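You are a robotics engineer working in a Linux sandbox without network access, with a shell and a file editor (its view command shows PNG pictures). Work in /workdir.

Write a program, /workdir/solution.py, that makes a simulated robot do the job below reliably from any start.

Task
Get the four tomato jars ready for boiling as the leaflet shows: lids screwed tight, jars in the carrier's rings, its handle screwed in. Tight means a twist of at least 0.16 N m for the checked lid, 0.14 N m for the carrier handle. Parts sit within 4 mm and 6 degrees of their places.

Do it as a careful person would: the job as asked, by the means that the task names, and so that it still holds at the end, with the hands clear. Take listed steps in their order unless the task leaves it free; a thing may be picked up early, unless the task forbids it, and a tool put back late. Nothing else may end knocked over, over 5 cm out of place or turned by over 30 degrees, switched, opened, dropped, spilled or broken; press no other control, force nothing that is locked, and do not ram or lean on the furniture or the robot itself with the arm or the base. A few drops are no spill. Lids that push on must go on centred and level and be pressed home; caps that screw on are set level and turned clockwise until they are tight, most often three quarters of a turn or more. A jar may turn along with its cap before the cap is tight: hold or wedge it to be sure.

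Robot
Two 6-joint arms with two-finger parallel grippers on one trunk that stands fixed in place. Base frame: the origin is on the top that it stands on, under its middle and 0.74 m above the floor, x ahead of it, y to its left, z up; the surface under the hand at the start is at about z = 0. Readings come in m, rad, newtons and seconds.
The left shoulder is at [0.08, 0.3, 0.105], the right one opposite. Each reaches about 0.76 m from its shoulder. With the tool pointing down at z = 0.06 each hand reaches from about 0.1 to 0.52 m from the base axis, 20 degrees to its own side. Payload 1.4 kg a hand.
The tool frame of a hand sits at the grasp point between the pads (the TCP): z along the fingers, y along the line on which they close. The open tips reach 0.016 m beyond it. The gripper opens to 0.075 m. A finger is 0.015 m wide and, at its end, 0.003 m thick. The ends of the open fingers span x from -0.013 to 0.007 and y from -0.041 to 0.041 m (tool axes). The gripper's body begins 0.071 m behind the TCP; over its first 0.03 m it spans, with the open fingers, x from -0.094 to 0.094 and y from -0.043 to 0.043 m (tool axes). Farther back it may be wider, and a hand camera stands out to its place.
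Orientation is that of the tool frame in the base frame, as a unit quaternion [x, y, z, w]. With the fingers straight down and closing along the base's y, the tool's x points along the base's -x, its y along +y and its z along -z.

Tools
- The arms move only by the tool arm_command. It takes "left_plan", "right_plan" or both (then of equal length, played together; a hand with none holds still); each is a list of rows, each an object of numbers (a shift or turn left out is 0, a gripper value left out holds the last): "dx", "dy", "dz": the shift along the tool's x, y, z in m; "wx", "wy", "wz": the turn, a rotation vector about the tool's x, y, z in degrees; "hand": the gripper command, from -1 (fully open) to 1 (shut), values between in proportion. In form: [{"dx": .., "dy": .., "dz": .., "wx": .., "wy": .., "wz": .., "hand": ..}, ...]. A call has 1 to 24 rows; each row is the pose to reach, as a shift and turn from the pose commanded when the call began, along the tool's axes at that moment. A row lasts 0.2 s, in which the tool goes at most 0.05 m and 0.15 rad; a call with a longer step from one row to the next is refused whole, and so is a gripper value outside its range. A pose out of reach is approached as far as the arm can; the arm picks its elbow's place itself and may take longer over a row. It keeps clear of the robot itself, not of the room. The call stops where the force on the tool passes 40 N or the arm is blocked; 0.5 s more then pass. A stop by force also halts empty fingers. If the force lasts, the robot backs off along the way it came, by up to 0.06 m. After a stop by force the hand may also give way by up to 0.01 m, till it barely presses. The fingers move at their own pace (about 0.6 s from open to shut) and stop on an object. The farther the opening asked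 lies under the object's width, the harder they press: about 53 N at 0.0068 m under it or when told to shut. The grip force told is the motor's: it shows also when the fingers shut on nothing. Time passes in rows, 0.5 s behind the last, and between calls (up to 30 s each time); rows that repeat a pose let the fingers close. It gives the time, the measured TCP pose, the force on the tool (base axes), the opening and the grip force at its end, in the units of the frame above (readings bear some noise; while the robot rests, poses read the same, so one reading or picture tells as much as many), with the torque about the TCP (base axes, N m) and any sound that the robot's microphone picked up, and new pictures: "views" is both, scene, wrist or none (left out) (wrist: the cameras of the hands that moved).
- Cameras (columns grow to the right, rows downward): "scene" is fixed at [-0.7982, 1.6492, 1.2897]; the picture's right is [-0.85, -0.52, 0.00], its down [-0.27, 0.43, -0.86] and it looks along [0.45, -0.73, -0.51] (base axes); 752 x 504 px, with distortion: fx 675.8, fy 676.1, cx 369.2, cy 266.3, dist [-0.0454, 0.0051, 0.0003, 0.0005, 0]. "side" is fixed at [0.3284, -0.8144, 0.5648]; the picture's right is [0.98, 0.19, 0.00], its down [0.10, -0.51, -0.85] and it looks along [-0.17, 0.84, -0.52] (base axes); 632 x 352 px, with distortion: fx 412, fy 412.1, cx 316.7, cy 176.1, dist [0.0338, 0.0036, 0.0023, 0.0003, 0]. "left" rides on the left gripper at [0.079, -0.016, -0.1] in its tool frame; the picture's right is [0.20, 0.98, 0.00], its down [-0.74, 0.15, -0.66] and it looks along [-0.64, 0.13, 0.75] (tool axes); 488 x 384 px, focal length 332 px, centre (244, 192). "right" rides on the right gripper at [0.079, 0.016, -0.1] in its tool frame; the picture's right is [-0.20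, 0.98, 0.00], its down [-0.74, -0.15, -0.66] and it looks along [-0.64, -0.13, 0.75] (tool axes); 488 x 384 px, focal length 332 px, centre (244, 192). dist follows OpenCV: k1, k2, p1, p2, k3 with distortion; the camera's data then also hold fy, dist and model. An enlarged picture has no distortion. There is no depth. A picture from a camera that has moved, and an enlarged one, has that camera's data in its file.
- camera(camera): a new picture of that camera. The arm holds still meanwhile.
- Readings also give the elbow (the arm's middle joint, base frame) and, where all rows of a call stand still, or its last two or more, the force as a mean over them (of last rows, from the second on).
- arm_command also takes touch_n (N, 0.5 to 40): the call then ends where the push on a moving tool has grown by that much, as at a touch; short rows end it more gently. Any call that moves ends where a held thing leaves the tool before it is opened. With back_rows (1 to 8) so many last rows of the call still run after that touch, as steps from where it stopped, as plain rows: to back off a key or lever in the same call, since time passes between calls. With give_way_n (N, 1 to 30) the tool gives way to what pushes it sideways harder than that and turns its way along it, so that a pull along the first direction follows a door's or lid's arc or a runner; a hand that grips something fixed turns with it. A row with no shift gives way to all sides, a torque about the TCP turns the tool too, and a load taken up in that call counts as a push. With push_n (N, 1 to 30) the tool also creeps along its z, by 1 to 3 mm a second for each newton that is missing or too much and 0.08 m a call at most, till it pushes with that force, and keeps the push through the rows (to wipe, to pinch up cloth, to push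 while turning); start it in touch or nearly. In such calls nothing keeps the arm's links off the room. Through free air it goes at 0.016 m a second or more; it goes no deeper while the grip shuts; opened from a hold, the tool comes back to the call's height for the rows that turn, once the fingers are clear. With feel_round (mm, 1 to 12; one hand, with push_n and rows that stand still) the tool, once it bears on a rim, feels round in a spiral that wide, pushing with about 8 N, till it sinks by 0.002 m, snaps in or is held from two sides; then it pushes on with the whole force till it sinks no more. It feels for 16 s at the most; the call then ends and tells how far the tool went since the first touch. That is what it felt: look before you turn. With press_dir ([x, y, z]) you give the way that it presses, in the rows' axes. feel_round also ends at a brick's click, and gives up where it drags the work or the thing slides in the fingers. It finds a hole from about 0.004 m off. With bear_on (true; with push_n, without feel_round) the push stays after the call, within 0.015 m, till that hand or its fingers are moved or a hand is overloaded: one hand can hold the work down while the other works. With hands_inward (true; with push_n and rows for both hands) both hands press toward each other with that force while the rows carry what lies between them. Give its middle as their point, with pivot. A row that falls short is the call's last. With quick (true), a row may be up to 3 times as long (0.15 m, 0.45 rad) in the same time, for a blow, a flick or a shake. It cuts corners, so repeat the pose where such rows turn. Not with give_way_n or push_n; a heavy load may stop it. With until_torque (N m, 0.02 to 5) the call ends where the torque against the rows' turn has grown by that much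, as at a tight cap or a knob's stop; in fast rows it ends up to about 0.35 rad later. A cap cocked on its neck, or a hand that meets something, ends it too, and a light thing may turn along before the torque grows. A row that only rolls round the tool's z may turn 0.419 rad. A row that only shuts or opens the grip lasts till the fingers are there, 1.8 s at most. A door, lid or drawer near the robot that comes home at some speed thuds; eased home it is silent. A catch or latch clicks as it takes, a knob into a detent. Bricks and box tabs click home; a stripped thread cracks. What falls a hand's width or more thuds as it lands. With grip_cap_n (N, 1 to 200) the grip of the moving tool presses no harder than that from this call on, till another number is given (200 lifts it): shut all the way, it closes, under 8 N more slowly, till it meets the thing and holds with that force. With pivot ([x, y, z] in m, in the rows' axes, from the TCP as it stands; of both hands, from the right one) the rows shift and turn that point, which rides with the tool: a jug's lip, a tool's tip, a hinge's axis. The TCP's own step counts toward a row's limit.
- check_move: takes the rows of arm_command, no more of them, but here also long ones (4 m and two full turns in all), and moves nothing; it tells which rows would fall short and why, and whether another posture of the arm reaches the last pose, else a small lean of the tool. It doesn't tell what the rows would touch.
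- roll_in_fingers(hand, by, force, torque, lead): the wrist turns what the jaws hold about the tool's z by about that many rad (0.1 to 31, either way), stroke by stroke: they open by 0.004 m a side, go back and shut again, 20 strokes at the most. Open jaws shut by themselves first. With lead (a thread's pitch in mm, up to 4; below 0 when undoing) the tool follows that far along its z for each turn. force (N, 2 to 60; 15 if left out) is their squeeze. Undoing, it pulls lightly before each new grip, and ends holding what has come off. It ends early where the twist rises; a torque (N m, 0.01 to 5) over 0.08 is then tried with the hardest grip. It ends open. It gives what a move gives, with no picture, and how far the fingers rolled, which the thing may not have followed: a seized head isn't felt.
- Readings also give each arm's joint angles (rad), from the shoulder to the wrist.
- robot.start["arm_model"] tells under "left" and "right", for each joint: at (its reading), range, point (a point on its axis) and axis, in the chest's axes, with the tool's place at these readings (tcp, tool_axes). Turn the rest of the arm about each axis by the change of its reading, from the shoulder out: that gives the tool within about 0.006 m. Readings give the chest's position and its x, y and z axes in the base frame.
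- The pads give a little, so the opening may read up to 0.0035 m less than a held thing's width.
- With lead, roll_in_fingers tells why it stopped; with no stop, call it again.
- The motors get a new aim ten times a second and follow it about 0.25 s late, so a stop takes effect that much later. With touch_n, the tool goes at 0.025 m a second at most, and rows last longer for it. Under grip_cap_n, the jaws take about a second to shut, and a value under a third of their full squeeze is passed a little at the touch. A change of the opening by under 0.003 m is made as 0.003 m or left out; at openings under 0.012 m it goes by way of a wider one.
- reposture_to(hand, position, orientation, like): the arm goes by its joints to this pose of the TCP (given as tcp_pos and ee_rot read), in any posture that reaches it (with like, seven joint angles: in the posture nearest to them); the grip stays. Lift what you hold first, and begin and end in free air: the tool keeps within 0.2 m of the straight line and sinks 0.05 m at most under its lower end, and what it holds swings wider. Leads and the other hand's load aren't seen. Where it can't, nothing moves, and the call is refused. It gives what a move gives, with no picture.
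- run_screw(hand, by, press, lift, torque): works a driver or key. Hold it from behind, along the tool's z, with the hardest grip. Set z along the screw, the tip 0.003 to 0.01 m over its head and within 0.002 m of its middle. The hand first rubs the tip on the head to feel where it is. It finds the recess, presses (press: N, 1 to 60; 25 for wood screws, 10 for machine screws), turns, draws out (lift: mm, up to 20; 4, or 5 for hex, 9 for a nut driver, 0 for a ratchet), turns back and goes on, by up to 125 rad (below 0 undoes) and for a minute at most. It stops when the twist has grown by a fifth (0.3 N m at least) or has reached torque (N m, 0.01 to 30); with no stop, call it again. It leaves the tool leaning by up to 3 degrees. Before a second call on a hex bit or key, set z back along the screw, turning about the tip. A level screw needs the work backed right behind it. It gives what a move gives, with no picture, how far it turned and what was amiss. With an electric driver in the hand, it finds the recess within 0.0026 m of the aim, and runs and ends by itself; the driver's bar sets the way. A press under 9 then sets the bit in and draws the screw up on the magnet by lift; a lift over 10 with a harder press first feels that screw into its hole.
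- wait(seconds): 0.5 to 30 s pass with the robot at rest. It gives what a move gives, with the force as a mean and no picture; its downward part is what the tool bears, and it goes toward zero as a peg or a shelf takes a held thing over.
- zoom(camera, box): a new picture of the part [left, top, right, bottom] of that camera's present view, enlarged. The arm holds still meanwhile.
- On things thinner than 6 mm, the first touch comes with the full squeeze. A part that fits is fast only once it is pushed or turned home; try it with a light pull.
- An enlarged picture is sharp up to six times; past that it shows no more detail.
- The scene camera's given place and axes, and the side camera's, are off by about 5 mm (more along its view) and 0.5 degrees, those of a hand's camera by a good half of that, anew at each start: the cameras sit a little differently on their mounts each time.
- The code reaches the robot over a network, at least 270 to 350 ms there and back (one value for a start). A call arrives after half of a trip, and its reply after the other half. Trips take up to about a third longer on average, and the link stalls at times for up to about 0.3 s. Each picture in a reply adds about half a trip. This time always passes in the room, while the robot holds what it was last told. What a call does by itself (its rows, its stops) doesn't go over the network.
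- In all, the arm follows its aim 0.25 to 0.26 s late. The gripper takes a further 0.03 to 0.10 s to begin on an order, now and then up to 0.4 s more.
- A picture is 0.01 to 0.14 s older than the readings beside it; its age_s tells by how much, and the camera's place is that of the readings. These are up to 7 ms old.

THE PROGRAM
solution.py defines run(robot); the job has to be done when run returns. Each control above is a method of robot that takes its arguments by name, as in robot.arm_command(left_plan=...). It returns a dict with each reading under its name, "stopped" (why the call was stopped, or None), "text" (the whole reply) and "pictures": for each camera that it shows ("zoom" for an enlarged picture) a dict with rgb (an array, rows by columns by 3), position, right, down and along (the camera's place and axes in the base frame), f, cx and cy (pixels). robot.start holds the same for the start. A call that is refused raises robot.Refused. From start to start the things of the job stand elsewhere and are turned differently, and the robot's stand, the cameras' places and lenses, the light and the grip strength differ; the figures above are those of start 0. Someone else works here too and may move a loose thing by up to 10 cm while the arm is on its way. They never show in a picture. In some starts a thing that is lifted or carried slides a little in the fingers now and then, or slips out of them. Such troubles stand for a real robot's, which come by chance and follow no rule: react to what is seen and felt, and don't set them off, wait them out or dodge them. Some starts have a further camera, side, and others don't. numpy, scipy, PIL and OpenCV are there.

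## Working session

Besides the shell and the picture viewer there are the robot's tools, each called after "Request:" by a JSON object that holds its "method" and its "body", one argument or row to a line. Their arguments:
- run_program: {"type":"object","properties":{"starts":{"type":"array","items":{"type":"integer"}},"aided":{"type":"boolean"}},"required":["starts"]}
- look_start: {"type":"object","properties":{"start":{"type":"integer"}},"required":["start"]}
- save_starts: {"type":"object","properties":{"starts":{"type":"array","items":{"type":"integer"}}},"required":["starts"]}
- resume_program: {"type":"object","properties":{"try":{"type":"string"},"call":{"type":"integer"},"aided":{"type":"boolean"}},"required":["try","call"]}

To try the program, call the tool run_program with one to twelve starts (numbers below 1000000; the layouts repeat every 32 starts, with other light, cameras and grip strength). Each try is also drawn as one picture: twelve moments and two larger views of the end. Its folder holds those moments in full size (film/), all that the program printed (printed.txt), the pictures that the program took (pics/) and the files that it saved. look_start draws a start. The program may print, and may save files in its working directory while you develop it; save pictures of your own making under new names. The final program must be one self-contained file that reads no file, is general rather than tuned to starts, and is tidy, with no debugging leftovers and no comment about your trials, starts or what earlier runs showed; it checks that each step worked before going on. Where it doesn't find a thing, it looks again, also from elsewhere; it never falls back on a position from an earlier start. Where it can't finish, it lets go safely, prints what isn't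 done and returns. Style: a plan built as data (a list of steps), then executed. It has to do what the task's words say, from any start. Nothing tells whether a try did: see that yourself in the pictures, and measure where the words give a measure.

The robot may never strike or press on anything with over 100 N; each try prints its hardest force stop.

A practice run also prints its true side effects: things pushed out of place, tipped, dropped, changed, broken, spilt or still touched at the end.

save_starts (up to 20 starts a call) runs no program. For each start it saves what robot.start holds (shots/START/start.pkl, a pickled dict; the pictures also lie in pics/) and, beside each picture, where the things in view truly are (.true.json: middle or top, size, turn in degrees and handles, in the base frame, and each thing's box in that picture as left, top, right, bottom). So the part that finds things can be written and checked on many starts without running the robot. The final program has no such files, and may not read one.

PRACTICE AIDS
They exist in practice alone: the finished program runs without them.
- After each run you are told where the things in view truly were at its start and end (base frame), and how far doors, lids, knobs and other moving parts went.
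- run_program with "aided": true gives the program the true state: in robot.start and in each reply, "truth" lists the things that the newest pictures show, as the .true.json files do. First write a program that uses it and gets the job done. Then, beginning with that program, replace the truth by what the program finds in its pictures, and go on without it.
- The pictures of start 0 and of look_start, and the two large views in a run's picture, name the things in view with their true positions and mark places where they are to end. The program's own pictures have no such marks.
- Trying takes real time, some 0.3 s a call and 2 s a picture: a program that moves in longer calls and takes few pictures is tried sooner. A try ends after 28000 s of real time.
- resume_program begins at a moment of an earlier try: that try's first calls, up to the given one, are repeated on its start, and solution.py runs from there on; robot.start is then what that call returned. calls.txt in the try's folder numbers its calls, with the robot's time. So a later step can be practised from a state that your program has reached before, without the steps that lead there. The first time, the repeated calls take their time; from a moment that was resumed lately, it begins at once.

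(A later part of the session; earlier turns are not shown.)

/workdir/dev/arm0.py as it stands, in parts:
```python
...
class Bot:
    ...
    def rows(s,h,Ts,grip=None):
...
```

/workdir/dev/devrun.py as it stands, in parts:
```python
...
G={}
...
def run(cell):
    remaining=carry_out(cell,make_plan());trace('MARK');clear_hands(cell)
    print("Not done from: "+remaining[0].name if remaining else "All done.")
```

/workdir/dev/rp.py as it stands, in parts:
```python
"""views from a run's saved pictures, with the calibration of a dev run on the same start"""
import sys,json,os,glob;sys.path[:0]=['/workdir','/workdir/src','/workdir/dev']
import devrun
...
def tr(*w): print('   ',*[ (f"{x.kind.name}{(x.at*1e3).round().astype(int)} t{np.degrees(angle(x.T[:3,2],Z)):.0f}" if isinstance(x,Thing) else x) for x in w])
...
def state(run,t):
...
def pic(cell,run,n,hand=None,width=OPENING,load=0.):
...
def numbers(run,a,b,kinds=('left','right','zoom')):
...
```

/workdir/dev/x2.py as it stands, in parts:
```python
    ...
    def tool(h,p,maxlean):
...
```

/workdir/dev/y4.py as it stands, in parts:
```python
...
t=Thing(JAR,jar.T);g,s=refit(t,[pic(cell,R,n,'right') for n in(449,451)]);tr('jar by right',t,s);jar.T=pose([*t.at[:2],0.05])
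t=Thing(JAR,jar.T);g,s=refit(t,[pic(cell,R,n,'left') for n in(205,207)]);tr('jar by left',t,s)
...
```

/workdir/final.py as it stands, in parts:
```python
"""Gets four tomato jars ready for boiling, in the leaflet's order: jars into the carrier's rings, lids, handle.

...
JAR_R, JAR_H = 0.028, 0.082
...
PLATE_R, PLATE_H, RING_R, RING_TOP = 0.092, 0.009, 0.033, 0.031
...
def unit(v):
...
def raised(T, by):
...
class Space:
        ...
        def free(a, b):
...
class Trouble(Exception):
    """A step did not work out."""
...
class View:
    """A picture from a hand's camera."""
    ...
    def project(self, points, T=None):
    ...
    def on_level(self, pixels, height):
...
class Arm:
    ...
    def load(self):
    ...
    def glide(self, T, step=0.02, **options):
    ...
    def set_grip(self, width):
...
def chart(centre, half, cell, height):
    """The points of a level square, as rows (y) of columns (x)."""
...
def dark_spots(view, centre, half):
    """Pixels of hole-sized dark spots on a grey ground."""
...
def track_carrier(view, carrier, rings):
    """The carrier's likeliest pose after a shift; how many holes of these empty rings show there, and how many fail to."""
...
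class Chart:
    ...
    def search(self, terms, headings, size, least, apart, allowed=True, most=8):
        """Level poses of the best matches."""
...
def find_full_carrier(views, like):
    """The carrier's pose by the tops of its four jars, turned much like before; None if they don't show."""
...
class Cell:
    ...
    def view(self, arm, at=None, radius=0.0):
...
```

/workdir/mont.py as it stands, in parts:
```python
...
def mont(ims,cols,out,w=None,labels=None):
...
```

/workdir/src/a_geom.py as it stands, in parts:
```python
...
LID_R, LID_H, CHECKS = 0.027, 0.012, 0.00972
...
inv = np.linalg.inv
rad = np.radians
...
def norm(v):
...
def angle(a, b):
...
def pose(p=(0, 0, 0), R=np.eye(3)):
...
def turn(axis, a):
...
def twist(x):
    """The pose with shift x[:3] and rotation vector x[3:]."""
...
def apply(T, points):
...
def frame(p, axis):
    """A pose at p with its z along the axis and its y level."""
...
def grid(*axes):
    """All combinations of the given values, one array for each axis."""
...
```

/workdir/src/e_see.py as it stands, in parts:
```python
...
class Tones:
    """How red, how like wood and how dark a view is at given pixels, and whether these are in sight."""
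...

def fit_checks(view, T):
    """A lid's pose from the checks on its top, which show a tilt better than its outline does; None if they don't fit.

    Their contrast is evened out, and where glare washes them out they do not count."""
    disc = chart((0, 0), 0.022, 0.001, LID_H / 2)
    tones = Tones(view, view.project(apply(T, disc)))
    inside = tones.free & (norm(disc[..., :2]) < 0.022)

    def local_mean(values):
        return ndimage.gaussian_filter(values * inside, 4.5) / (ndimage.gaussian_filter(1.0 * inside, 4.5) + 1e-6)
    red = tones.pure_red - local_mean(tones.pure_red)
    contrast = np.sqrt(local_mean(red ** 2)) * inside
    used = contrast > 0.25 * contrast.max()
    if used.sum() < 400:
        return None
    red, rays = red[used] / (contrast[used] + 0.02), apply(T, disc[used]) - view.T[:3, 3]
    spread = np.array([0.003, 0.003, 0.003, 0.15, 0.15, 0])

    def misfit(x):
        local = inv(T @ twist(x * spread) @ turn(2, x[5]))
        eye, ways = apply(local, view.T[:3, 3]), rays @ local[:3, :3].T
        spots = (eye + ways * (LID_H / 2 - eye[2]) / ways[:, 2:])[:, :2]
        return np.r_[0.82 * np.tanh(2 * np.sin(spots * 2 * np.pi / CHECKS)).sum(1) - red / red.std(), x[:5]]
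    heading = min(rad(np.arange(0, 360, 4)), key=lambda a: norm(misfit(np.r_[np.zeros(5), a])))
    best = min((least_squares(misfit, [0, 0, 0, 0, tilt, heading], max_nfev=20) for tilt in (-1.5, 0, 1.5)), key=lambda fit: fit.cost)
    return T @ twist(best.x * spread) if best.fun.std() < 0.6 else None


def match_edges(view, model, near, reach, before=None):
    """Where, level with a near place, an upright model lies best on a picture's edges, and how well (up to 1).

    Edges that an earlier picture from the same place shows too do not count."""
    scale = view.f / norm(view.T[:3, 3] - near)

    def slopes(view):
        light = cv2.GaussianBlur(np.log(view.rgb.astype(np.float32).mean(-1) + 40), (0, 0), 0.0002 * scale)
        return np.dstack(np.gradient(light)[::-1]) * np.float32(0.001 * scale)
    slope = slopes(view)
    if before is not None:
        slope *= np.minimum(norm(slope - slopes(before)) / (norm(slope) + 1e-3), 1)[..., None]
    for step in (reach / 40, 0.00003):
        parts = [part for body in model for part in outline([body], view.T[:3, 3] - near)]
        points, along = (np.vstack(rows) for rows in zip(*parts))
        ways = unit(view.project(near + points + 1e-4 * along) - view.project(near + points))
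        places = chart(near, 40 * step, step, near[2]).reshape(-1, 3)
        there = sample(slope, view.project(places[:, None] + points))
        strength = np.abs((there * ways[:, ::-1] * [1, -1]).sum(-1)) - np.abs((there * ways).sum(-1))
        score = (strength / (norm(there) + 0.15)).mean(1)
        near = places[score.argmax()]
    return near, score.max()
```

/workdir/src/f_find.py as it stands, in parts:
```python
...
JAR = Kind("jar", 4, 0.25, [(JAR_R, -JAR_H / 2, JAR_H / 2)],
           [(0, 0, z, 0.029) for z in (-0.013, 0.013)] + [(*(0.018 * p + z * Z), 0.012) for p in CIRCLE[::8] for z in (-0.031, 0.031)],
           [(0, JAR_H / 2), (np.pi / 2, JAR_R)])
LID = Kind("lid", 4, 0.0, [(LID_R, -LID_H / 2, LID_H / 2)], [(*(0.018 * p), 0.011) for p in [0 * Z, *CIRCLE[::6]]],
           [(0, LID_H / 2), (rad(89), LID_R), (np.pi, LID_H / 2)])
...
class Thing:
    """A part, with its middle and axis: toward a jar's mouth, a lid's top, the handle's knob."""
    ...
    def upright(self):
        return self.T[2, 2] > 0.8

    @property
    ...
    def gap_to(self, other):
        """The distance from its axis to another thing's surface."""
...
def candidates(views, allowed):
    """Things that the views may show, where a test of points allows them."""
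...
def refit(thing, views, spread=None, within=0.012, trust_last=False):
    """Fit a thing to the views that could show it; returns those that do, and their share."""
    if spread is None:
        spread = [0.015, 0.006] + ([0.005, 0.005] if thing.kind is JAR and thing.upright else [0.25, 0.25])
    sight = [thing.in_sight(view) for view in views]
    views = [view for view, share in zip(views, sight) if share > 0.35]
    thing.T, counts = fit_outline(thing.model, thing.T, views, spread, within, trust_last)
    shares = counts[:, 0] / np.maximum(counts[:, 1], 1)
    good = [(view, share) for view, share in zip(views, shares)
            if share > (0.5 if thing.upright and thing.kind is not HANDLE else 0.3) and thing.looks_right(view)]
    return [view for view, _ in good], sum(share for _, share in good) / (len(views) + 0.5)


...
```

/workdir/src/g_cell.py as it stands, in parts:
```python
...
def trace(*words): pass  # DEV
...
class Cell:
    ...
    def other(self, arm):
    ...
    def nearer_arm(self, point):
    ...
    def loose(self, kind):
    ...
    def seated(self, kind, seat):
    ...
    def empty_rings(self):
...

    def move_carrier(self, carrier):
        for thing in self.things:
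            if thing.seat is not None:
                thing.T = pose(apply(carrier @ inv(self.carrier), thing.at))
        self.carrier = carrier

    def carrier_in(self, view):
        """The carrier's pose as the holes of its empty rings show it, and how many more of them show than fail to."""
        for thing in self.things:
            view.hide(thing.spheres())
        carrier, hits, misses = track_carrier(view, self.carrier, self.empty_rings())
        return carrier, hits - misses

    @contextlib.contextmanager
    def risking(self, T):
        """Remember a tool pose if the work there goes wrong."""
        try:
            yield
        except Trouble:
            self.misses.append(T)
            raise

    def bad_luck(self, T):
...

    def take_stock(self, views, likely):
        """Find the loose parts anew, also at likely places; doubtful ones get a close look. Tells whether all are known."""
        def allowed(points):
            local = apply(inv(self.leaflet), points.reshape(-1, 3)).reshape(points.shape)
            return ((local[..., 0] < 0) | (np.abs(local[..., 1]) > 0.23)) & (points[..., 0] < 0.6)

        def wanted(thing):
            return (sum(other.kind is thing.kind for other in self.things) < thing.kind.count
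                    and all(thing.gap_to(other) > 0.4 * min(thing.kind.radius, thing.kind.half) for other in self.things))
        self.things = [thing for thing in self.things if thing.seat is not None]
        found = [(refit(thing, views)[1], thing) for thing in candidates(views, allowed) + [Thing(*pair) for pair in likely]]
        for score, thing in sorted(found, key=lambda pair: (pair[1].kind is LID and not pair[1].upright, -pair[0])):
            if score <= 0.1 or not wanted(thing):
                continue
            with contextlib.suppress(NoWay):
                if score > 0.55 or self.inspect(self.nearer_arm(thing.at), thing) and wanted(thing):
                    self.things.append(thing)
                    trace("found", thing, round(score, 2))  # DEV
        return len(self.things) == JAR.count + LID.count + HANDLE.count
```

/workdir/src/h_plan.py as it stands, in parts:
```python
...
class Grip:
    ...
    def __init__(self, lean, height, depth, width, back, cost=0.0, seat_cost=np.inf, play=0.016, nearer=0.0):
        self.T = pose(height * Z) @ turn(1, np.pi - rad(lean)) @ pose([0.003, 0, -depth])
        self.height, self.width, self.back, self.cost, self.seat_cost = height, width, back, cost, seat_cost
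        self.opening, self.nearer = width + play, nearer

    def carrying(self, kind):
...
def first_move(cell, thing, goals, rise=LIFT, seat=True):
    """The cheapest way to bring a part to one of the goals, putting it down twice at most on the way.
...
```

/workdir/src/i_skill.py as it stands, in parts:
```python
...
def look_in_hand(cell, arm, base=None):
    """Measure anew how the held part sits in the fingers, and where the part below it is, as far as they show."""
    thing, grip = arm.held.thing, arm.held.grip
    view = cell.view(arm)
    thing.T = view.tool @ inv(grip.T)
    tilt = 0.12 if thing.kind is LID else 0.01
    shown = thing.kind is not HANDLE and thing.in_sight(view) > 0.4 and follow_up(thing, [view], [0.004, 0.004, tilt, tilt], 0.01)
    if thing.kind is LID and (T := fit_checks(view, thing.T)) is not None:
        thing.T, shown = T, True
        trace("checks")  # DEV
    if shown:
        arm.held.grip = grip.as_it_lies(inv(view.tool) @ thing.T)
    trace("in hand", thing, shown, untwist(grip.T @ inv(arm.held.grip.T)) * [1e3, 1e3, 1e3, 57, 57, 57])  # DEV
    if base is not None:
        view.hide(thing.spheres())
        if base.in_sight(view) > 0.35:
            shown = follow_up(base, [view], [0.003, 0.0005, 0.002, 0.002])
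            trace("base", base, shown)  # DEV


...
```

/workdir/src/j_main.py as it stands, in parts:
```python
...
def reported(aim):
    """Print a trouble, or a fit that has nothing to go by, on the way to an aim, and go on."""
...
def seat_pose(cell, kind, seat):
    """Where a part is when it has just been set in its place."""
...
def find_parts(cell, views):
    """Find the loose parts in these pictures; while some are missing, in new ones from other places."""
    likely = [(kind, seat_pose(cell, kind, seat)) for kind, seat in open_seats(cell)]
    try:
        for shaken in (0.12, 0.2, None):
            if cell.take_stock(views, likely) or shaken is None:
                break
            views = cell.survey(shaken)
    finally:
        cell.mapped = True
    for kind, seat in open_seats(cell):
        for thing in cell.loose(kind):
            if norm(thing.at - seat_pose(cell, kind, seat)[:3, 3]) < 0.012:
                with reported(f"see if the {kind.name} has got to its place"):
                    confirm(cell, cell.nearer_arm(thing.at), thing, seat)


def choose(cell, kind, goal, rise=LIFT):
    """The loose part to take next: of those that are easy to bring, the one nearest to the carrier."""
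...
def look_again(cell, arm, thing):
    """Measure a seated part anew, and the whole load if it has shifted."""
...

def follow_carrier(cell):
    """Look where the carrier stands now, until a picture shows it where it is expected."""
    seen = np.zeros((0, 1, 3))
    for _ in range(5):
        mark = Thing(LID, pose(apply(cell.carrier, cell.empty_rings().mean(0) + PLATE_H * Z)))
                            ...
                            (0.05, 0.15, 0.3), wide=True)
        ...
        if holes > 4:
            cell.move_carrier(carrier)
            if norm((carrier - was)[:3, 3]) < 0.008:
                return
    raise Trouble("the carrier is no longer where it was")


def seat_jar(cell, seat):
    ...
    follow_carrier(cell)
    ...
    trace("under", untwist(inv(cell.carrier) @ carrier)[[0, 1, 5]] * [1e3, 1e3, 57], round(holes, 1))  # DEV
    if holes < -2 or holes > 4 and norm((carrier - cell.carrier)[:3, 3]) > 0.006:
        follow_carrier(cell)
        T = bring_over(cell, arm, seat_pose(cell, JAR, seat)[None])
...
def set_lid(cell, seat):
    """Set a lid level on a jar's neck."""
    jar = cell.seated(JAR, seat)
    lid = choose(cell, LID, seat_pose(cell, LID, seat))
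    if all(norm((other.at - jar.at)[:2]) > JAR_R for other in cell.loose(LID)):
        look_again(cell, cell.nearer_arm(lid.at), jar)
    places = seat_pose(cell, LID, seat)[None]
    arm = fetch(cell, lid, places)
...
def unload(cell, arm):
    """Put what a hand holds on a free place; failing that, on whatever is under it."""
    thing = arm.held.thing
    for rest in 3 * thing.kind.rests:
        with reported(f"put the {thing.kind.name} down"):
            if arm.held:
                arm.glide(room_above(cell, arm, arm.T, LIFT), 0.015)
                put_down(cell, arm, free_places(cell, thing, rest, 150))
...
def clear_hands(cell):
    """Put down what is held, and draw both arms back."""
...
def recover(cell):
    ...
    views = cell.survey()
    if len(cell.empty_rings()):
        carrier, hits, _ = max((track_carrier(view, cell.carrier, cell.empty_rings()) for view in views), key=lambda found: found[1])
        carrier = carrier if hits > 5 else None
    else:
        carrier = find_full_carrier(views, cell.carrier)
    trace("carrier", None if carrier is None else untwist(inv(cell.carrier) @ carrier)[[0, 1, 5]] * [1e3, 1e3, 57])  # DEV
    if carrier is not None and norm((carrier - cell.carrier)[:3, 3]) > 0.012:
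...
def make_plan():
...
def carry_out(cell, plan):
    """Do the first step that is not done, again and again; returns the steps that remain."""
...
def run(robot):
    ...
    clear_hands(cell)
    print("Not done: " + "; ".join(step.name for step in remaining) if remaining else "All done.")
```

View /workdir/v/a.png

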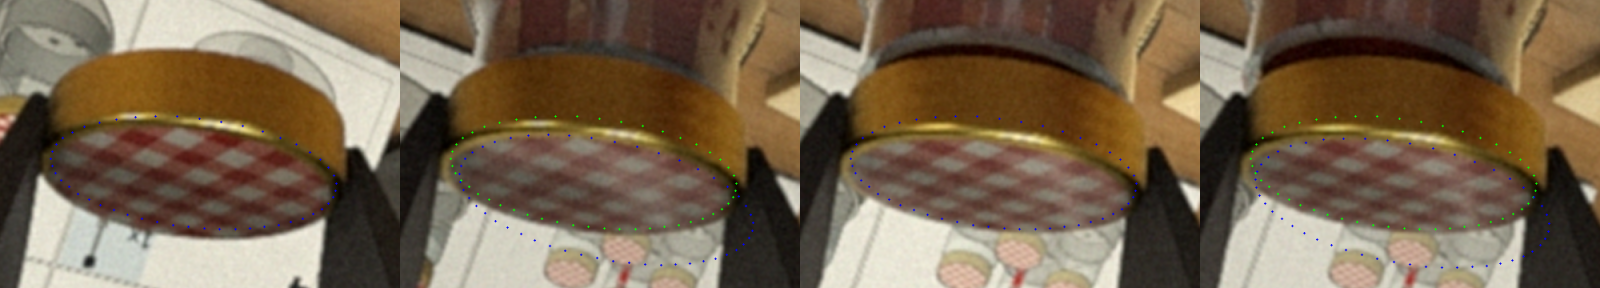

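```bash
cd /workdir && cp -r src src_044 && python3 - <<'E'
import re
p='src/e_see.py';s=open(p).read()
a=s.index('def fit_checks');b=s.index('def match_edges')
s=s[:a]+'''def checks(points):
    """How red the print on a lid is at these points of its top, with a spread of 1."""
    return 0.82 * np.tanh(2 * np.sin(points[..., :2] * 2 * np.pi / CHECKS)).sum(-1)


def seen_checks(view, T, radius):
    """Points round the middle of a lid's top, and how much redder each is than those near it.

    The contrast is evened out, and points where glare washes it out are left out."""
    disc = chart((0, 0), radius, 0.001, LID_H / 2)
    tones = Tones(view, view.project(apply(T, disc)))
    inside = tones.free & (norm(disc[..., :2]) < radius)

    def local_mean(values):
        return ndimage.gaussian_filter(values * inside, 4.5) / (ndimage.gaussian_filter(1.0 * inside, 4.5) + 1e-6)
    red = tones.pure_red - local_mean(tones.pure_red)
    contrast = np.sqrt(local_mean(red ** 2)) * inside
    used = contrast > 0.25 * contrast[norm(disc[..., :2]) < 0.016].max()
    return disc[used], red[used] / (contrast[used] + 0.02)


def fit_checks(view, T):
    """A lid's pose from the checks on its top, which show a tilt better than its outline does; None if they don't fit.

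    The checks repeat, so of the places that fit alike, the one counts at which the top takes in most of them."""
    points, red = seen_checks(view, T, 0.022)
    if len(points) < 400:
        return None
    rays = apply(T, points) - view.T[:3, 3]
    spread = np.array([0.003, 0.003, 0.003, 0.15, 0.15, 0])

    def misfit(x):
        local = inv(T @ twist(x * spread) @ turn(2, x[5]))
        eye, ways = apply(local, view.T[:3, 3]), rays @ local[:3, :3].T
        return np.r_[checks(eye + ways * (LID_H / 2 - eye[2]) / ways[:, 2:]) - red / red.std(), x[:5]]
    starts = [min(np.column_stack(grid([-0.4, 0.4], [-0.4, 0.4], [0], [0], [tilt], rad(np.arange(0, 360, 6)))),
                  key=lambda x: norm(misfit(x))) for tilt in (-1, 0, 1)]
    best = min((least_squares(misfit, start, max_nfev=20) for start in starts), key=lambda fit: fit.cost)
    T = T @ twist(best.x * spread) @ turn(2, best.x[5])
    points, red = seen_checks(view, T, 0.036)
    middles = chart((0, 0), 1.5 * CHECKS, CHECKS / 2, 0.0).reshape(-1, 3)
    taken = norm((points - middles[:, None])[..., :2]) < 0.024
    T = T @ pose(middles[np.argmax(taken @ (checks(points) * np.tanh(2 * red)) - 2000 * norm(middles))])
    points, red = seen_checks(view, T, 0.022)
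    return T if len(points) >= 400 and np.std(checks(points) - red / red.std()) < 0.6 else None


'''+s[b:]
open(p,'w').write(s)
E
grep -n "def grid" -A4 src/a_geom.py
cat > dev/y7.py <<'E'
"""collects in-hand lid views with their fitted poses"""
from rp import *
import re
out=[]
for f in sorted(glob.glob('/workdir/runs/03[78]_*/notes.txt'))+['/workdir/runs/051_start96004/notes.txt']:
    L=open(f).read().split('\n');V=pickle.load(open(f[:-9]+'views.pkl','rb'))
    for p,l in zip(L,L[1:]):
        if ' in hand lid' in l and 'checks' in p:
            v=int(l.split()[2][1:])
            if v>len(V): continue
            m=re.search(r'lid\[([^\]]*)\] t(\S+) h(\S+)',l);at=np.array(m[1].split(),float)/1e3;t,h=rad([float(m[2]),float(m[3])])
            out.append((f[14:-10],v,V[v-1],frame(at,np.array([np.sin(t)*np.cos(h),np.sin(t)*np.sin(h),np.cos(t)]))))
pickle.dump(out,open('/tmp/lidviews.pkl','wb'));print(len(out))
E
cat >> dev/rp.py <<'E'
class A_: pass
def logged(d):
    v=View.__new__(View);v.__dict__.update(d);v.arm=A_();v.arm.white=d['white'];v.arm.hand=d['hand'];v.rgb=cv2.imdecode(d['jpg'],1);v.free=cv2.imdecode(d['free'],0);return v
E
cat > dev/y8.py <<'E'
from rp import *
rng=np.random.default_rng(1);rows=[];t0=time.time()
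for run,n,d,T in pickle.load(open('/tmp/lidviews.pkl','rb')):
    v=logged(d);a=np.degrees(angle(v.T[:3,3]-T[:3,3],T[:3,2]))
    for k in range(1+2*(a>50)):
        P=v.tool@twist(np.r_[rng.normal(0,0.0025),0,rng.normal(0,0.0025),0,rng.normal(0,0.06),0])@inv(v.tool)@T
        C=fit_checks(v,P);e=np.nan if C is None else norm((C-T)[:3,3])*1e3
        rows.append((a,e))
        if e>2.2: print(run,n,round(a),round(e,1),(C-T)[:3,3]*1e3,(P-T)[:3,3]*1e3)
R=np.array(rows);print((time.time()-t0)/len(R))
for lo,hi in((0,30),(30,50),(50,60),(60,90)):
    e=R[(R[:,0]>=lo)&(R[:,0]<hi),1];print(lo,hi,len(e),'none',np.isnan(e).sum(),'wrong',(e>2.2).sum(),np.nanpercentile(e,[50,90]))
E
cd dev; python3 y6.py; python3 y7.py; python3 y8.py
```

```text
114:def grid(*axes):
115-    """All combinations of the given values, one array for each axis."""
116-    return [a.ravel() for a in np.meshgrid(*axes, indexing="ij")]
117-
118-
/workdir/runs/051_start96004/state_892.8.pkl
470 outline False [ 0. -0.  0.  0. -0.  0.]
   checks None
   checks None
479 outline True [-3.8  2.5  6.4  5.4 -2.1 -0. ]
   checks None
   checks None
490 outline False [ 0. -0. -0.  0.  0. -0.]
   checks None
   checks None
502 outline True [-3.2  1.9  6.9  4.5 -2.8  0. ]
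   checks None
   checks None
160
0.1849028619852933
0 30 57 none 14 wrong 0 [0.5 0.7]
30 50 73 none 25 wrong 0 [0.5 0.8]
50 60 66 none 34 wrong 0 [0.5 0.9]
60 90 24 none 12 wrong 0 [0.6 0.8]
```

```bash
cd /workdir && python3 - <<'E'
p='src/e_see.py';s=open(p).read()
a=s.index('    middles = chart((0, 0), 1.5');b=s.index('def match_edges')
s=s[:a]+'''    middles = CHECKS / 2 * np.column_stack(grid(range(-2, 3), range(-2, 3), [0]))
    taken = norm((points - middles[:, None])[..., :2]) < 0.024
    middle = middles[np.argmax(taken @ (checks(points) * np.tanh(2 * red)) - 2000 * norm(middles))]
    points, red = seen_checks(view, T @ pose(middle), 0.022)
    return T @ pose(middle) if len(points) >= 400 and np.std(checks(points + middle) - red / red.std()) < 0.6 else None


'''+s[b:]
open(p,'w').write(s)
E
cd dev; python3 y6.py; python3 y8.py; echo OLD; sed 's#/workdir/src#/workdir/src_044#' rp.py > /tmp/rp.py; cp y8.py /tmp/y8.py; cd /tmp; python3 y8.py | tail -4
```

```text
/workdir/runs/051_start96004/state_892.8.pkl
470 outline False [ 0. -0.  0.  0. -0.  0.]
   checks [  0.3  -0.5   2.    0.4  -1.  -23. ]
   checks [  0.3  -0.5   2.    0.4  -1.  -23. ]
479 outline True [-3.8  2.5  6.4  5.4 -2.1 -0. ]
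   checks [  0.2  -0.4   2.   -0.2   1.9 -22.9]
   checks [ -1.2  -0.8   2.6   2.7   0.9 155.8]
490 outline False [ 0. -0. -0.  0.  0. -0.]
   checks [ -0.   -0.5   2.2  -0.5   2.9 -23.1]
   checks [ -0.   -0.5   2.2  -0.5   2.9 -23.1]
502 outline True [-3.2  1.9  6.9  4.5 -2.8  0. ]
   checks [  0.2  -0.4   2.1  -0.8   2.8 -23.3]
   checks [ -2.2  -0.8   3.1   4.3   1.5 156. ]
037_start35 116 16 5.0 [2.4 4.4 0. ] [ 0.   0.2 -1.8]
037_start48 169 55 4.6 [-4.5  0.7 -0.4] [2.7 3.5 0.1]
037_start48 169 55 4.8 [-4.8  0.5 -0.2] [-0.6 -0.8  0.5]
037_start48 169 55 4.7 [-4.6  0.7 -0.3] [-1.  -1.4  1.2]
038_start1 230 16 4.7 [-0.4  4.7  0.3] [-0.  -1.3 -1.2]
038_start15 167 26 5.1 [-4.9  1.2  0.1] [-3.   0.8 -3.3]
051_start96004 113 57 2.5 [-1.8 -1.5  1. ] [2.6 1.4 6.2]
0.18252921971407804
0 30 57 none 0 wrong 3 [0.5 0.8]
30 50 73 none 0 wrong 0 [0.5 0.8]
50 60 66 none 0 wrong 4 [0.6 1.7]
60 90 24 none 1 wrong 0 [0.6 0.9]
OLD
0 30 57 none 0 wrong 10 [0.5 4.8]
30 50 73 none 1 wrong 26 [0.7 6.3]
50 60 66 none 2 wrong 36 [4.5 6.5]
60 90 24 none 4 wrong 12 [4.5 7.9]
```

```bash
cd /workdir && sed -i 's/- 2000 \* norm(middles)/- 7000 * norm(middles)/' src/e_see.py && cd dev && python3 y8.py && python3 y6.py && cat > y9.py <<'E'
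from rp import *
ims=[]
for run,n,d,T in pickle.load(open('/tmp/lidviews.pkl','rb')):
    if (run,n) in(('037_start35',116),('038_start1',230),('038_start15',167),('037_start48',169)):
        v=logged(d);C=fit_checks(v,T);im=cv2.resize(v.rgb[...,::-1],None,fx=2,fy=2)
        for P,c in((T,(0,255,0)),(C,(255,0,0))):
            for p in v.project(apply(P,0.0249*CIRCLE+0.006*Z))*2+.5: cv2.circle(im,tuple(p.astype(int)),1,c,-1)
        ims.append(im[100:480,300:680])
mont(ims,4,'../v/a.png')
E
python3 y9.py
```

```text
037_start48 169 55 4.6 [-4.5  0.7 -0.4] [2.7 3.5 0.1]
037_start48 169 55 4.8 [-4.8  0.5 -0.2] [-0.6 -0.8  0.5]
037_start48 169 55 4.7 [-4.6  0.7 -0.3] [-1.  -1.4  1.2]
051_start96004 113 57 2.5 [-1.8 -1.5  1. ] [2.6 1.4 6.2]
0.1783816868608648
0 30 57 none 0 wrong 0 [0.5 0.7]
30 50 73 none 0 wrong 0 [0.5 0.8]
50 60 66 none 0 wrong 4 [0.6 1.7]
60 90 24 none 1 wrong 0 [0.6 0.9]
/workdir/runs/051_start96004/state_892.8.pkl
470 outline False [ 0. -0.  0.  0. -0.  0.]
   checks [  0.3  -0.5   2.    0.4  -1.  -23. ]
   checks [  0.3  -0.5   2.    0.4  -1.  -23. ]
479 outline True [-3.8  2.5  6.4  5.4 -2.1 -0. ]
   checks [  0.2  -0.4   2.   -0.2   1.9 -22.9]
   checks [ -1.2  -0.8   2.6   2.7   0.9 155.8]
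490 outline False [ 0. -0. -0.  0.  0. -0.]
   checks [ -0.   -0.5   2.2  -0.5   2.9 -23.1]
   checks [ -0.   -0.5   2.2  -0.5   2.9 -23.1]
502 outline True [-3.2  1.9  6.9  4.5 -2.8  0. ]
   checks [  0.2  -0.4   2.1  -0.8   2.8 -23.3]
   checks [ -2.2  -0.8   3.1   4.3   1.5 156. ]
```

View /workdir/v/a.png

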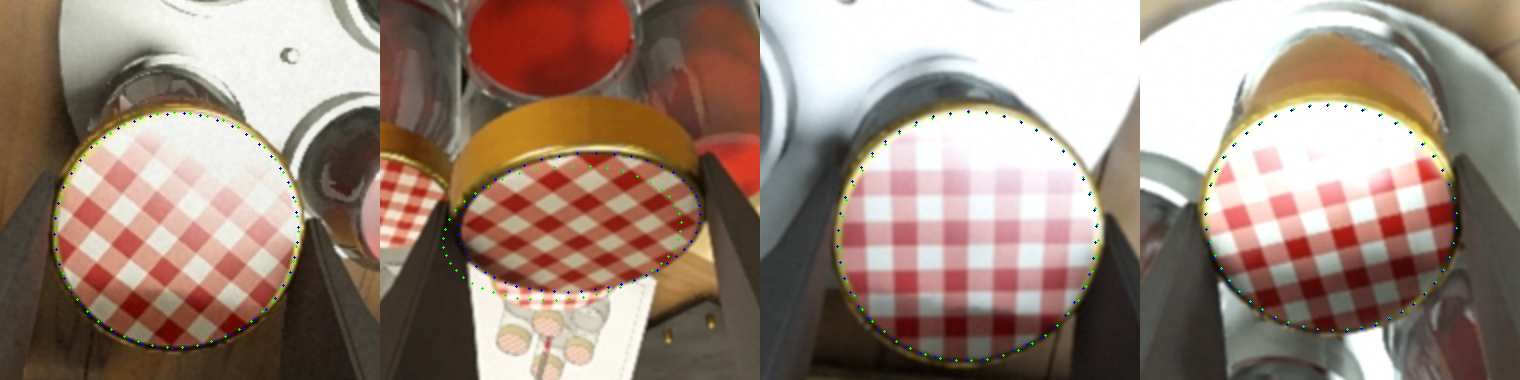

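```bash
cd /workdir && python3 - <<'E'
def sub(p,a,b):
    s=open('src/'+p).read();assert s.count(a)==1,(p,a,s.count(a));open('src/'+p,'w').write(s.replace(a,b))
# held lid
sub('i_skill.py','''    thing.T = view.tool @ inv(grip.T)
    tilt = 0.12 if thing.kind is LID else 0.01
''','''    thing.T = expected = view.tool @ inv(grip.T)
    tilt = 0.12 if thing.kind is LID else 0.01
''')
sub('i_skill.py','''    if thing.kind is LID and (T := fit_checks(view, thing.T)) is not None:
        thing.T, shown = T, True
        trace("checks")  # DEV
''','''    if thing.kind is LID and (T := find_checks(view, [thing.T, expected])) is not None:
        thing.T, shown = T, True
        trace("checks")  # DEV
    elif thing.kind is LID and thing.upright:
        thing.T, shown = expected, False
''')
sub('e_see.py','''def match_edges(''','''def find_checks(view, guesses):
    """A lid's pose from the first of these guesses at which its checks fit, and fit once more; None if there is none."""
    for T in guesses:
        if (T := fit_checks(view, T)) is not None and (T := fit_checks(view, T)) is not None:
            return T
    return None


def match_edges(''')
# leaning jars
sub('f_find.py','''        return self.T[2, 2] > 0.8
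''','''        return self.T[2, 2] > (0.6 if self.kind is JAR else 0.8)

    @property
    def stands(self):
        """Whether it is a jar that stands flat on its bottom."""
        return self.kind is JAR and angle(self.T[:3, 2], Z) < 0.12
''')
sub('f_find.py','''([0.005, 0.005] if thing.kind is JAR and thing.upright else [0.25, 0.25])''','''([0.005, 0.005] if thing.stands else [0.25, 0.25])''')
sub('g_cell.py','''    def take_stock(self''','''    def perches(self, jar):
        """Further ways in which a jar that shows over the carrier may rest: on top of the rings, or leaning in one."""
        if norm((jar.T - self.carrier)[:2, 3]) < PLATE_R + 0.02:
            yield Thing(JAR, raised(jar.T, 0.024))
            mouth = jar.at + JAR_H / 2 * Z
            for axis in unit(mouth - apply(self.carrier, self.empty_rings() + 0.02 * Z)):
                if jar.upright and 0.15 < angle(axis, Z) < 0.8:
                    yield Thing(JAR, frame(mouth + 0.004 * Z - JAR_H / 2 * axis, axis))

    def take_stock(self''')
sub('g_cell.py','''        found = [(refit(thing, views)[1], thing) for thing in candidates(views, allowed) + [Thing(*pair) for pair in likely]]
''','''        guesses = candidates(views, allowed)
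        guesses += [perch for thing in guesses if thing.kind is JAR for perch in self.perches(thing)]
        found = [(refit(thing, views)[1], thing) for thing in guesses + [Thing(*pair) for pair in likely]]
''')
sub('j_main.py','''            if norm(thing.at - seat_pose(cell, kind, seat)[:3, 3]) < 0.012:
''','''            if norm(thing.at - seat_pose(cell, kind, seat)[:3, 3]) < 0.012 and (kind is not JAR or thing.stands):
''')
E
cat > dev/y10.py <<'E'
from rp import *
for dev,t,R,sets in(('051_start96031',180,'048_start96031',[(217,266),(283,333),(345,402)]),('051_start96004',892,'048_start96004',[(584,631),(641,700),(701,760)])):
  cell=state(dev,t)
  if '04' in R[-2:]:
    cell.things=[x for x in cell.things if x.seat is not None and x.seat!=1]
  for a,b in sets:
    S=[pic(cell,R,n) for n in numbers(R,a,b,('left','right'))];print(len(S))
    G_=candidates(S,lambda p:p[...,0]<0.52);G_=[x for x in G_ if x.kind is JAR and norm((x.T-cell.carrier)[:2,3])<0.13]
    G_+=[p for x in G_ for p in cell.perches(x)];out=[]
    for thing in G_:
        was=Thing(JAR,thing.T);g,s=refit(thing,S)
        if s>0.1 and all(thing.gap_to(o)>0.0112 for o in cell.things if o.seat is not None): out.append((round(s,2),len(g),thing,'from',was))
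    for o in sorted(out,key=lambda o:-o[0]): tr(*o)
E
cd dev; python3 y10.py
```

```text
/workdir/runs/051_start96031/state_169.3.pkl
22
    0.73 5 jar[420 -27  58] t25 from jar[421 -28  54] t21
    0.24 4 jar[425 -24  49] t104 from jar[435 -18  30] t90
    0.19 3 jar[423 -24  52] t100 from jar[435 -18  54] t90
22
    0.71 5 jar[421 -27  55] t24 from jar[421 -28  54] t21
    0.38 3 jar[419 -24  59] t90 from jar[435 -18  54] t90
    0.26 3 jar[422 -25  54] t96 from jar[435 -18  30] t90
    0.18 2 jar[423 -37  50] t0 from jar[426 -42  47] t0
22
    0.71 6 jar[422 -27  54] t25 from jar[421 -28  54] t21
    0.3 5 jar[430 -25  37] t83 from jar[438 -18  30] t90
    0.3 6 jar[422 -23  53] t100 from jar[438 -18  54] t90
    0.15 2 jar[424 -40  49] t0 from jar[426 -42  47] t0
/workdir/runs/051_start96004/state_892.8.pkl
22
    0.85 6 jar[343 162  56] t40 from jar[343 161  57] t32
24
    0.85 6 jar[342 162  56] t40 from jar[343 161  57] t32
26
    0.66 9 jar[343 162  56] t40 from jar[343 161  57] t32
```

```bash
cd /workdir && python3 - <<'E'
def sub(p,a,b):
    s=open('src/'+p).read();assert s.count(a)==1,(p,a,s.count(a));open('src/'+p,'w').write(s.replace(a,b))
sub('g_cell.py','''        if norm((jar.T - self.carrier)[:2, 3]) < PLATE_R + 0.02:
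''','''        if self.over_carrier(jar):
''')
sub('g_cell.py','''    def move_carrier(self''','''    def over_carrier(self, thing):
        return norm((thing.T - self.carrier)[:2, 3]) < PLATE_R + 0.02

    def move_carrier(self''')
sub('g_cell.py','''    @contextlib.contextmanager
    def risking''','''    def ring_is_free(self, view, seat):
        """Whether every jar is known to be elsewhere, or else the view shows the holes of this ring."""
        middle = apply(self.carrier, self.rings[seat] + PLATE_H * Z)
        holes = norm(view.on_level(dark_spots(view, middle, 0.04), PLATE_H) - middle) < 0.022
        return sum(thing.kind is JAR for thing in self.things) == JAR.count or holes.sum() > 3

    @contextlib.contextmanager
    def risking''')
sub('j_main.py','''def follow_carrier(cell):
    """Look where the carrier stands now, until a picture shows it where it is expected."""''','''def follow_carrier(cell, seat):
    """Look where the carrier stands now, until a picture shows it where it is expected, with this ring free."""''')
sub('j_main.py','''            if norm((carrier - was)[:3, 3]) < 0.008:
                return
    raise Trouble("the carrier is no longer where it was")''','''            if norm((carrier - was)[:3, 3]) < 0.008 and cell.ring_is_free(view, seat):
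                return
    raise Trouble("the carrier's empty ring is not seen where it was")''')
sub('j_main.py','''    follow_carrier(cell)
    place = seat_pose(cell, JAR, seat)''','''    covered = any(map(cell.over_carrier, cell.loose(JAR)))
    if not covered:
        follow_carrier(cell, seat)
    place = seat_pose(cell, JAR, seat)''')
sub('j_main.py','''    if holes < -2 or holes > 4 and norm((carrier - cell.carrier)[:3, 3]) > 0.006:
        follow_carrier(cell)''','''    if norm((carrier - cell.carrier)[:3, 3]) > 0.006 if holes > 4 else covered or holes < -2:
        follow_carrier(cell, seat)''')
sub('j_main.py','''    if len(cell.empty_rings()):
        carrier, hits, _ = max((track_carrier(view, cell.carrier, cell.empty_rings()) for view in views), key=lambda found: found[1])
        carrier = carrier if hits > 5 else None
    else:
        carrier = find_full_carrier(views, cell.carrier)
''','''    carrier = None
    if len(cell.empty_rings()):
        carrier, hits, _ = max((track_carrier(view, cell.carrier, cell.empty_rings()) for view in views), key=lambda found: found[1])
        carrier = carrier if hits > 5 else None
    if carrier is None and len(cell.empty_rings()) < 2:
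        carrier = find_full_carrier(views, cell.carrier)
''')
# the carrying arm measures the jar
sub('j_main.py','''    """Set a lid level on a jar's neck."""
    jar = cell.seated(JAR, seat)
    lid = choose(cell, LID, seat_pose(cell, LID, seat))
    if all(norm((other.at - jar.at)[:2]) > JAR_R for other in cell.loose(LID)):
        look_again(cell, cell.nearer_arm(lid.at), jar)
''','''    """Set a lid level on a jar's neck, which is first measured by the arm that is to fetch the lid."""
    jar, place = cell.seated(JAR, seat), seat_pose(cell, LID, seat)
    lid = choose(cell, LID, place)
    if all(norm((other.at - jar.at)[:2]) > JAR_R for other in cell.loose(LID)):
        look_again(cell, first_move(cell, lid, place[None])[1], jar)
''')
# put-down fallback
sub('h_plan.py','''        self.opening, self.nearer = width + play, nearer
''','''        self.opening, self.nearer, self.planned = width + play, nearer, self
''')
sub('j_main.py','''    """Put what a hand holds on a free place; failing that, on whatever is under it."""
    thing = arm.held.thing
    for rest in 3 * thing.kind.rests:
        with reported(f"put the {thing.kind.name} down"):
            if arm.held:
''','''    """Put what a hand holds on a free place, if need be going by the planned grip; failing that, on what is under it."""
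    thing = arm.held.thing
    for rest, as_seen in 2 * list(itertools.product(thing.kind.rests, (True, False))):
        with reported(f"put the {thing.kind.name} down"):
            if arm.held:
                arm.held.grip = arm.held.grip if as_seen else arm.held.grip.planned
''')
E
cat > dev/x16.py <<'E'
"""test harness: drops each jar once over the carrier"""
from devrun import *
_home=j_main.put_home;dropped=set()
rng=np.random.default_rng(int(os.getcwd().split('start')[-1]))
def put_home(cell,arm,T,rim,play):
    k=len(cell.empty_rings())
    if arm.held.thing.kind is JAR and k not in dropped and G['robot'].t<1900 and G['base']==0:
        dropped.add(k);a=rng.uniform(0,6.28);r=rng.uniform(0.005,0.035)
        arm.glide(pose([r*np.cos(a),r*np.sin(a),0])@arm.T)
        thing=arm.held.thing;arm.held=None;arm.set_grip(0.07);arm.set_grip(0.07);arm.set_grip(0.07)
        x=G['robot'].camera(camera='scene')['truth']+G['robot'].camera(camera=arm.hand)['truth']
        devrun_trace('DROP',round(r*1e3),sorted({(tuple(round(c*1e3) for c in t['centre']),t['tilt']) for t in x if t['name']=='tomato jar'}))
        raise Trouble('dropped')
    return _home(cell,arm,T,rim,play)
devrun_trace=j_main.trace
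j_main.put_home=put_home
def trace(*w):
    devrun_trace(*w)
    if G['robot'].t>2700: raise RuntimeError('limit')
for m in (g_cell,h_plan,i_skill,j_main): m.trace=trace
@runner
def run(cell):
    plan=[s for s in make_plan() if s.act in(map_table,seat_jar)]
    remaining=carry_out(cell,plan);trace('MARK');clear_hands(cell)
    print("Not done from: "+remaining[0].name if remaining else "All done.")
E
cd dev && python3 build.py x16 && python3 y4.py | grep -v axis | head -40
```

```text
2415 lines
/workdir/runs/051_start96004/state_892.8.pkl
    jar by right jar[363 148  52] t0 0.6608695652173913
    jar by left jar[363 148  51] t0 0.7454545454545455
470 [354.1 142.8 172.3]
    checks
    in hand lid[362 145 161] t0 True [-0.3  0.   2.2  0.  -1.   0. ]
    base jar[365 150  50] t0 True
479 [358.3 147.3 107.2]
    checks
    in hand lid[367 150  96] t2 True [ 0.2  0.  -0.   0.   3.   0. ]
490 [363.3 151.2 106.6]
    checks
    in hand lid[371 154  95] t5 True [-0.4  0.   0.2  0.   1.1  0. ]
502 [361.5 154.  107.1]
    checks
    in hand lid[369 157  96] t5 True [ 0.4  0.  -0.1  0.  -0.2  0. ]
513 [365.9 151.4 102.6]
    in hand lid[374 155  91] t4 False [ 0.  0.  0.  0. -0.  0.]
524 [364.  155.4 101.7]
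    in hand lid[373 159  91] t2 False [ 0.  0.  0.  0. -0.  0.]
536 [363.7 155.1 101.2]
    in hand lid[373 159  91] t3 False [ 0.  0.  0.  0. -0.  0.]
547 [359.7 161.7 106.9]
    in hand lid[368 166  96] t2 False [ 0.  0.  0.  0. -0.  0.]
558 [359.1 162.  107. ]
    in hand lid[368 166  96] t2 False [ 0.  0.  0.  0. -0.  0.]
```

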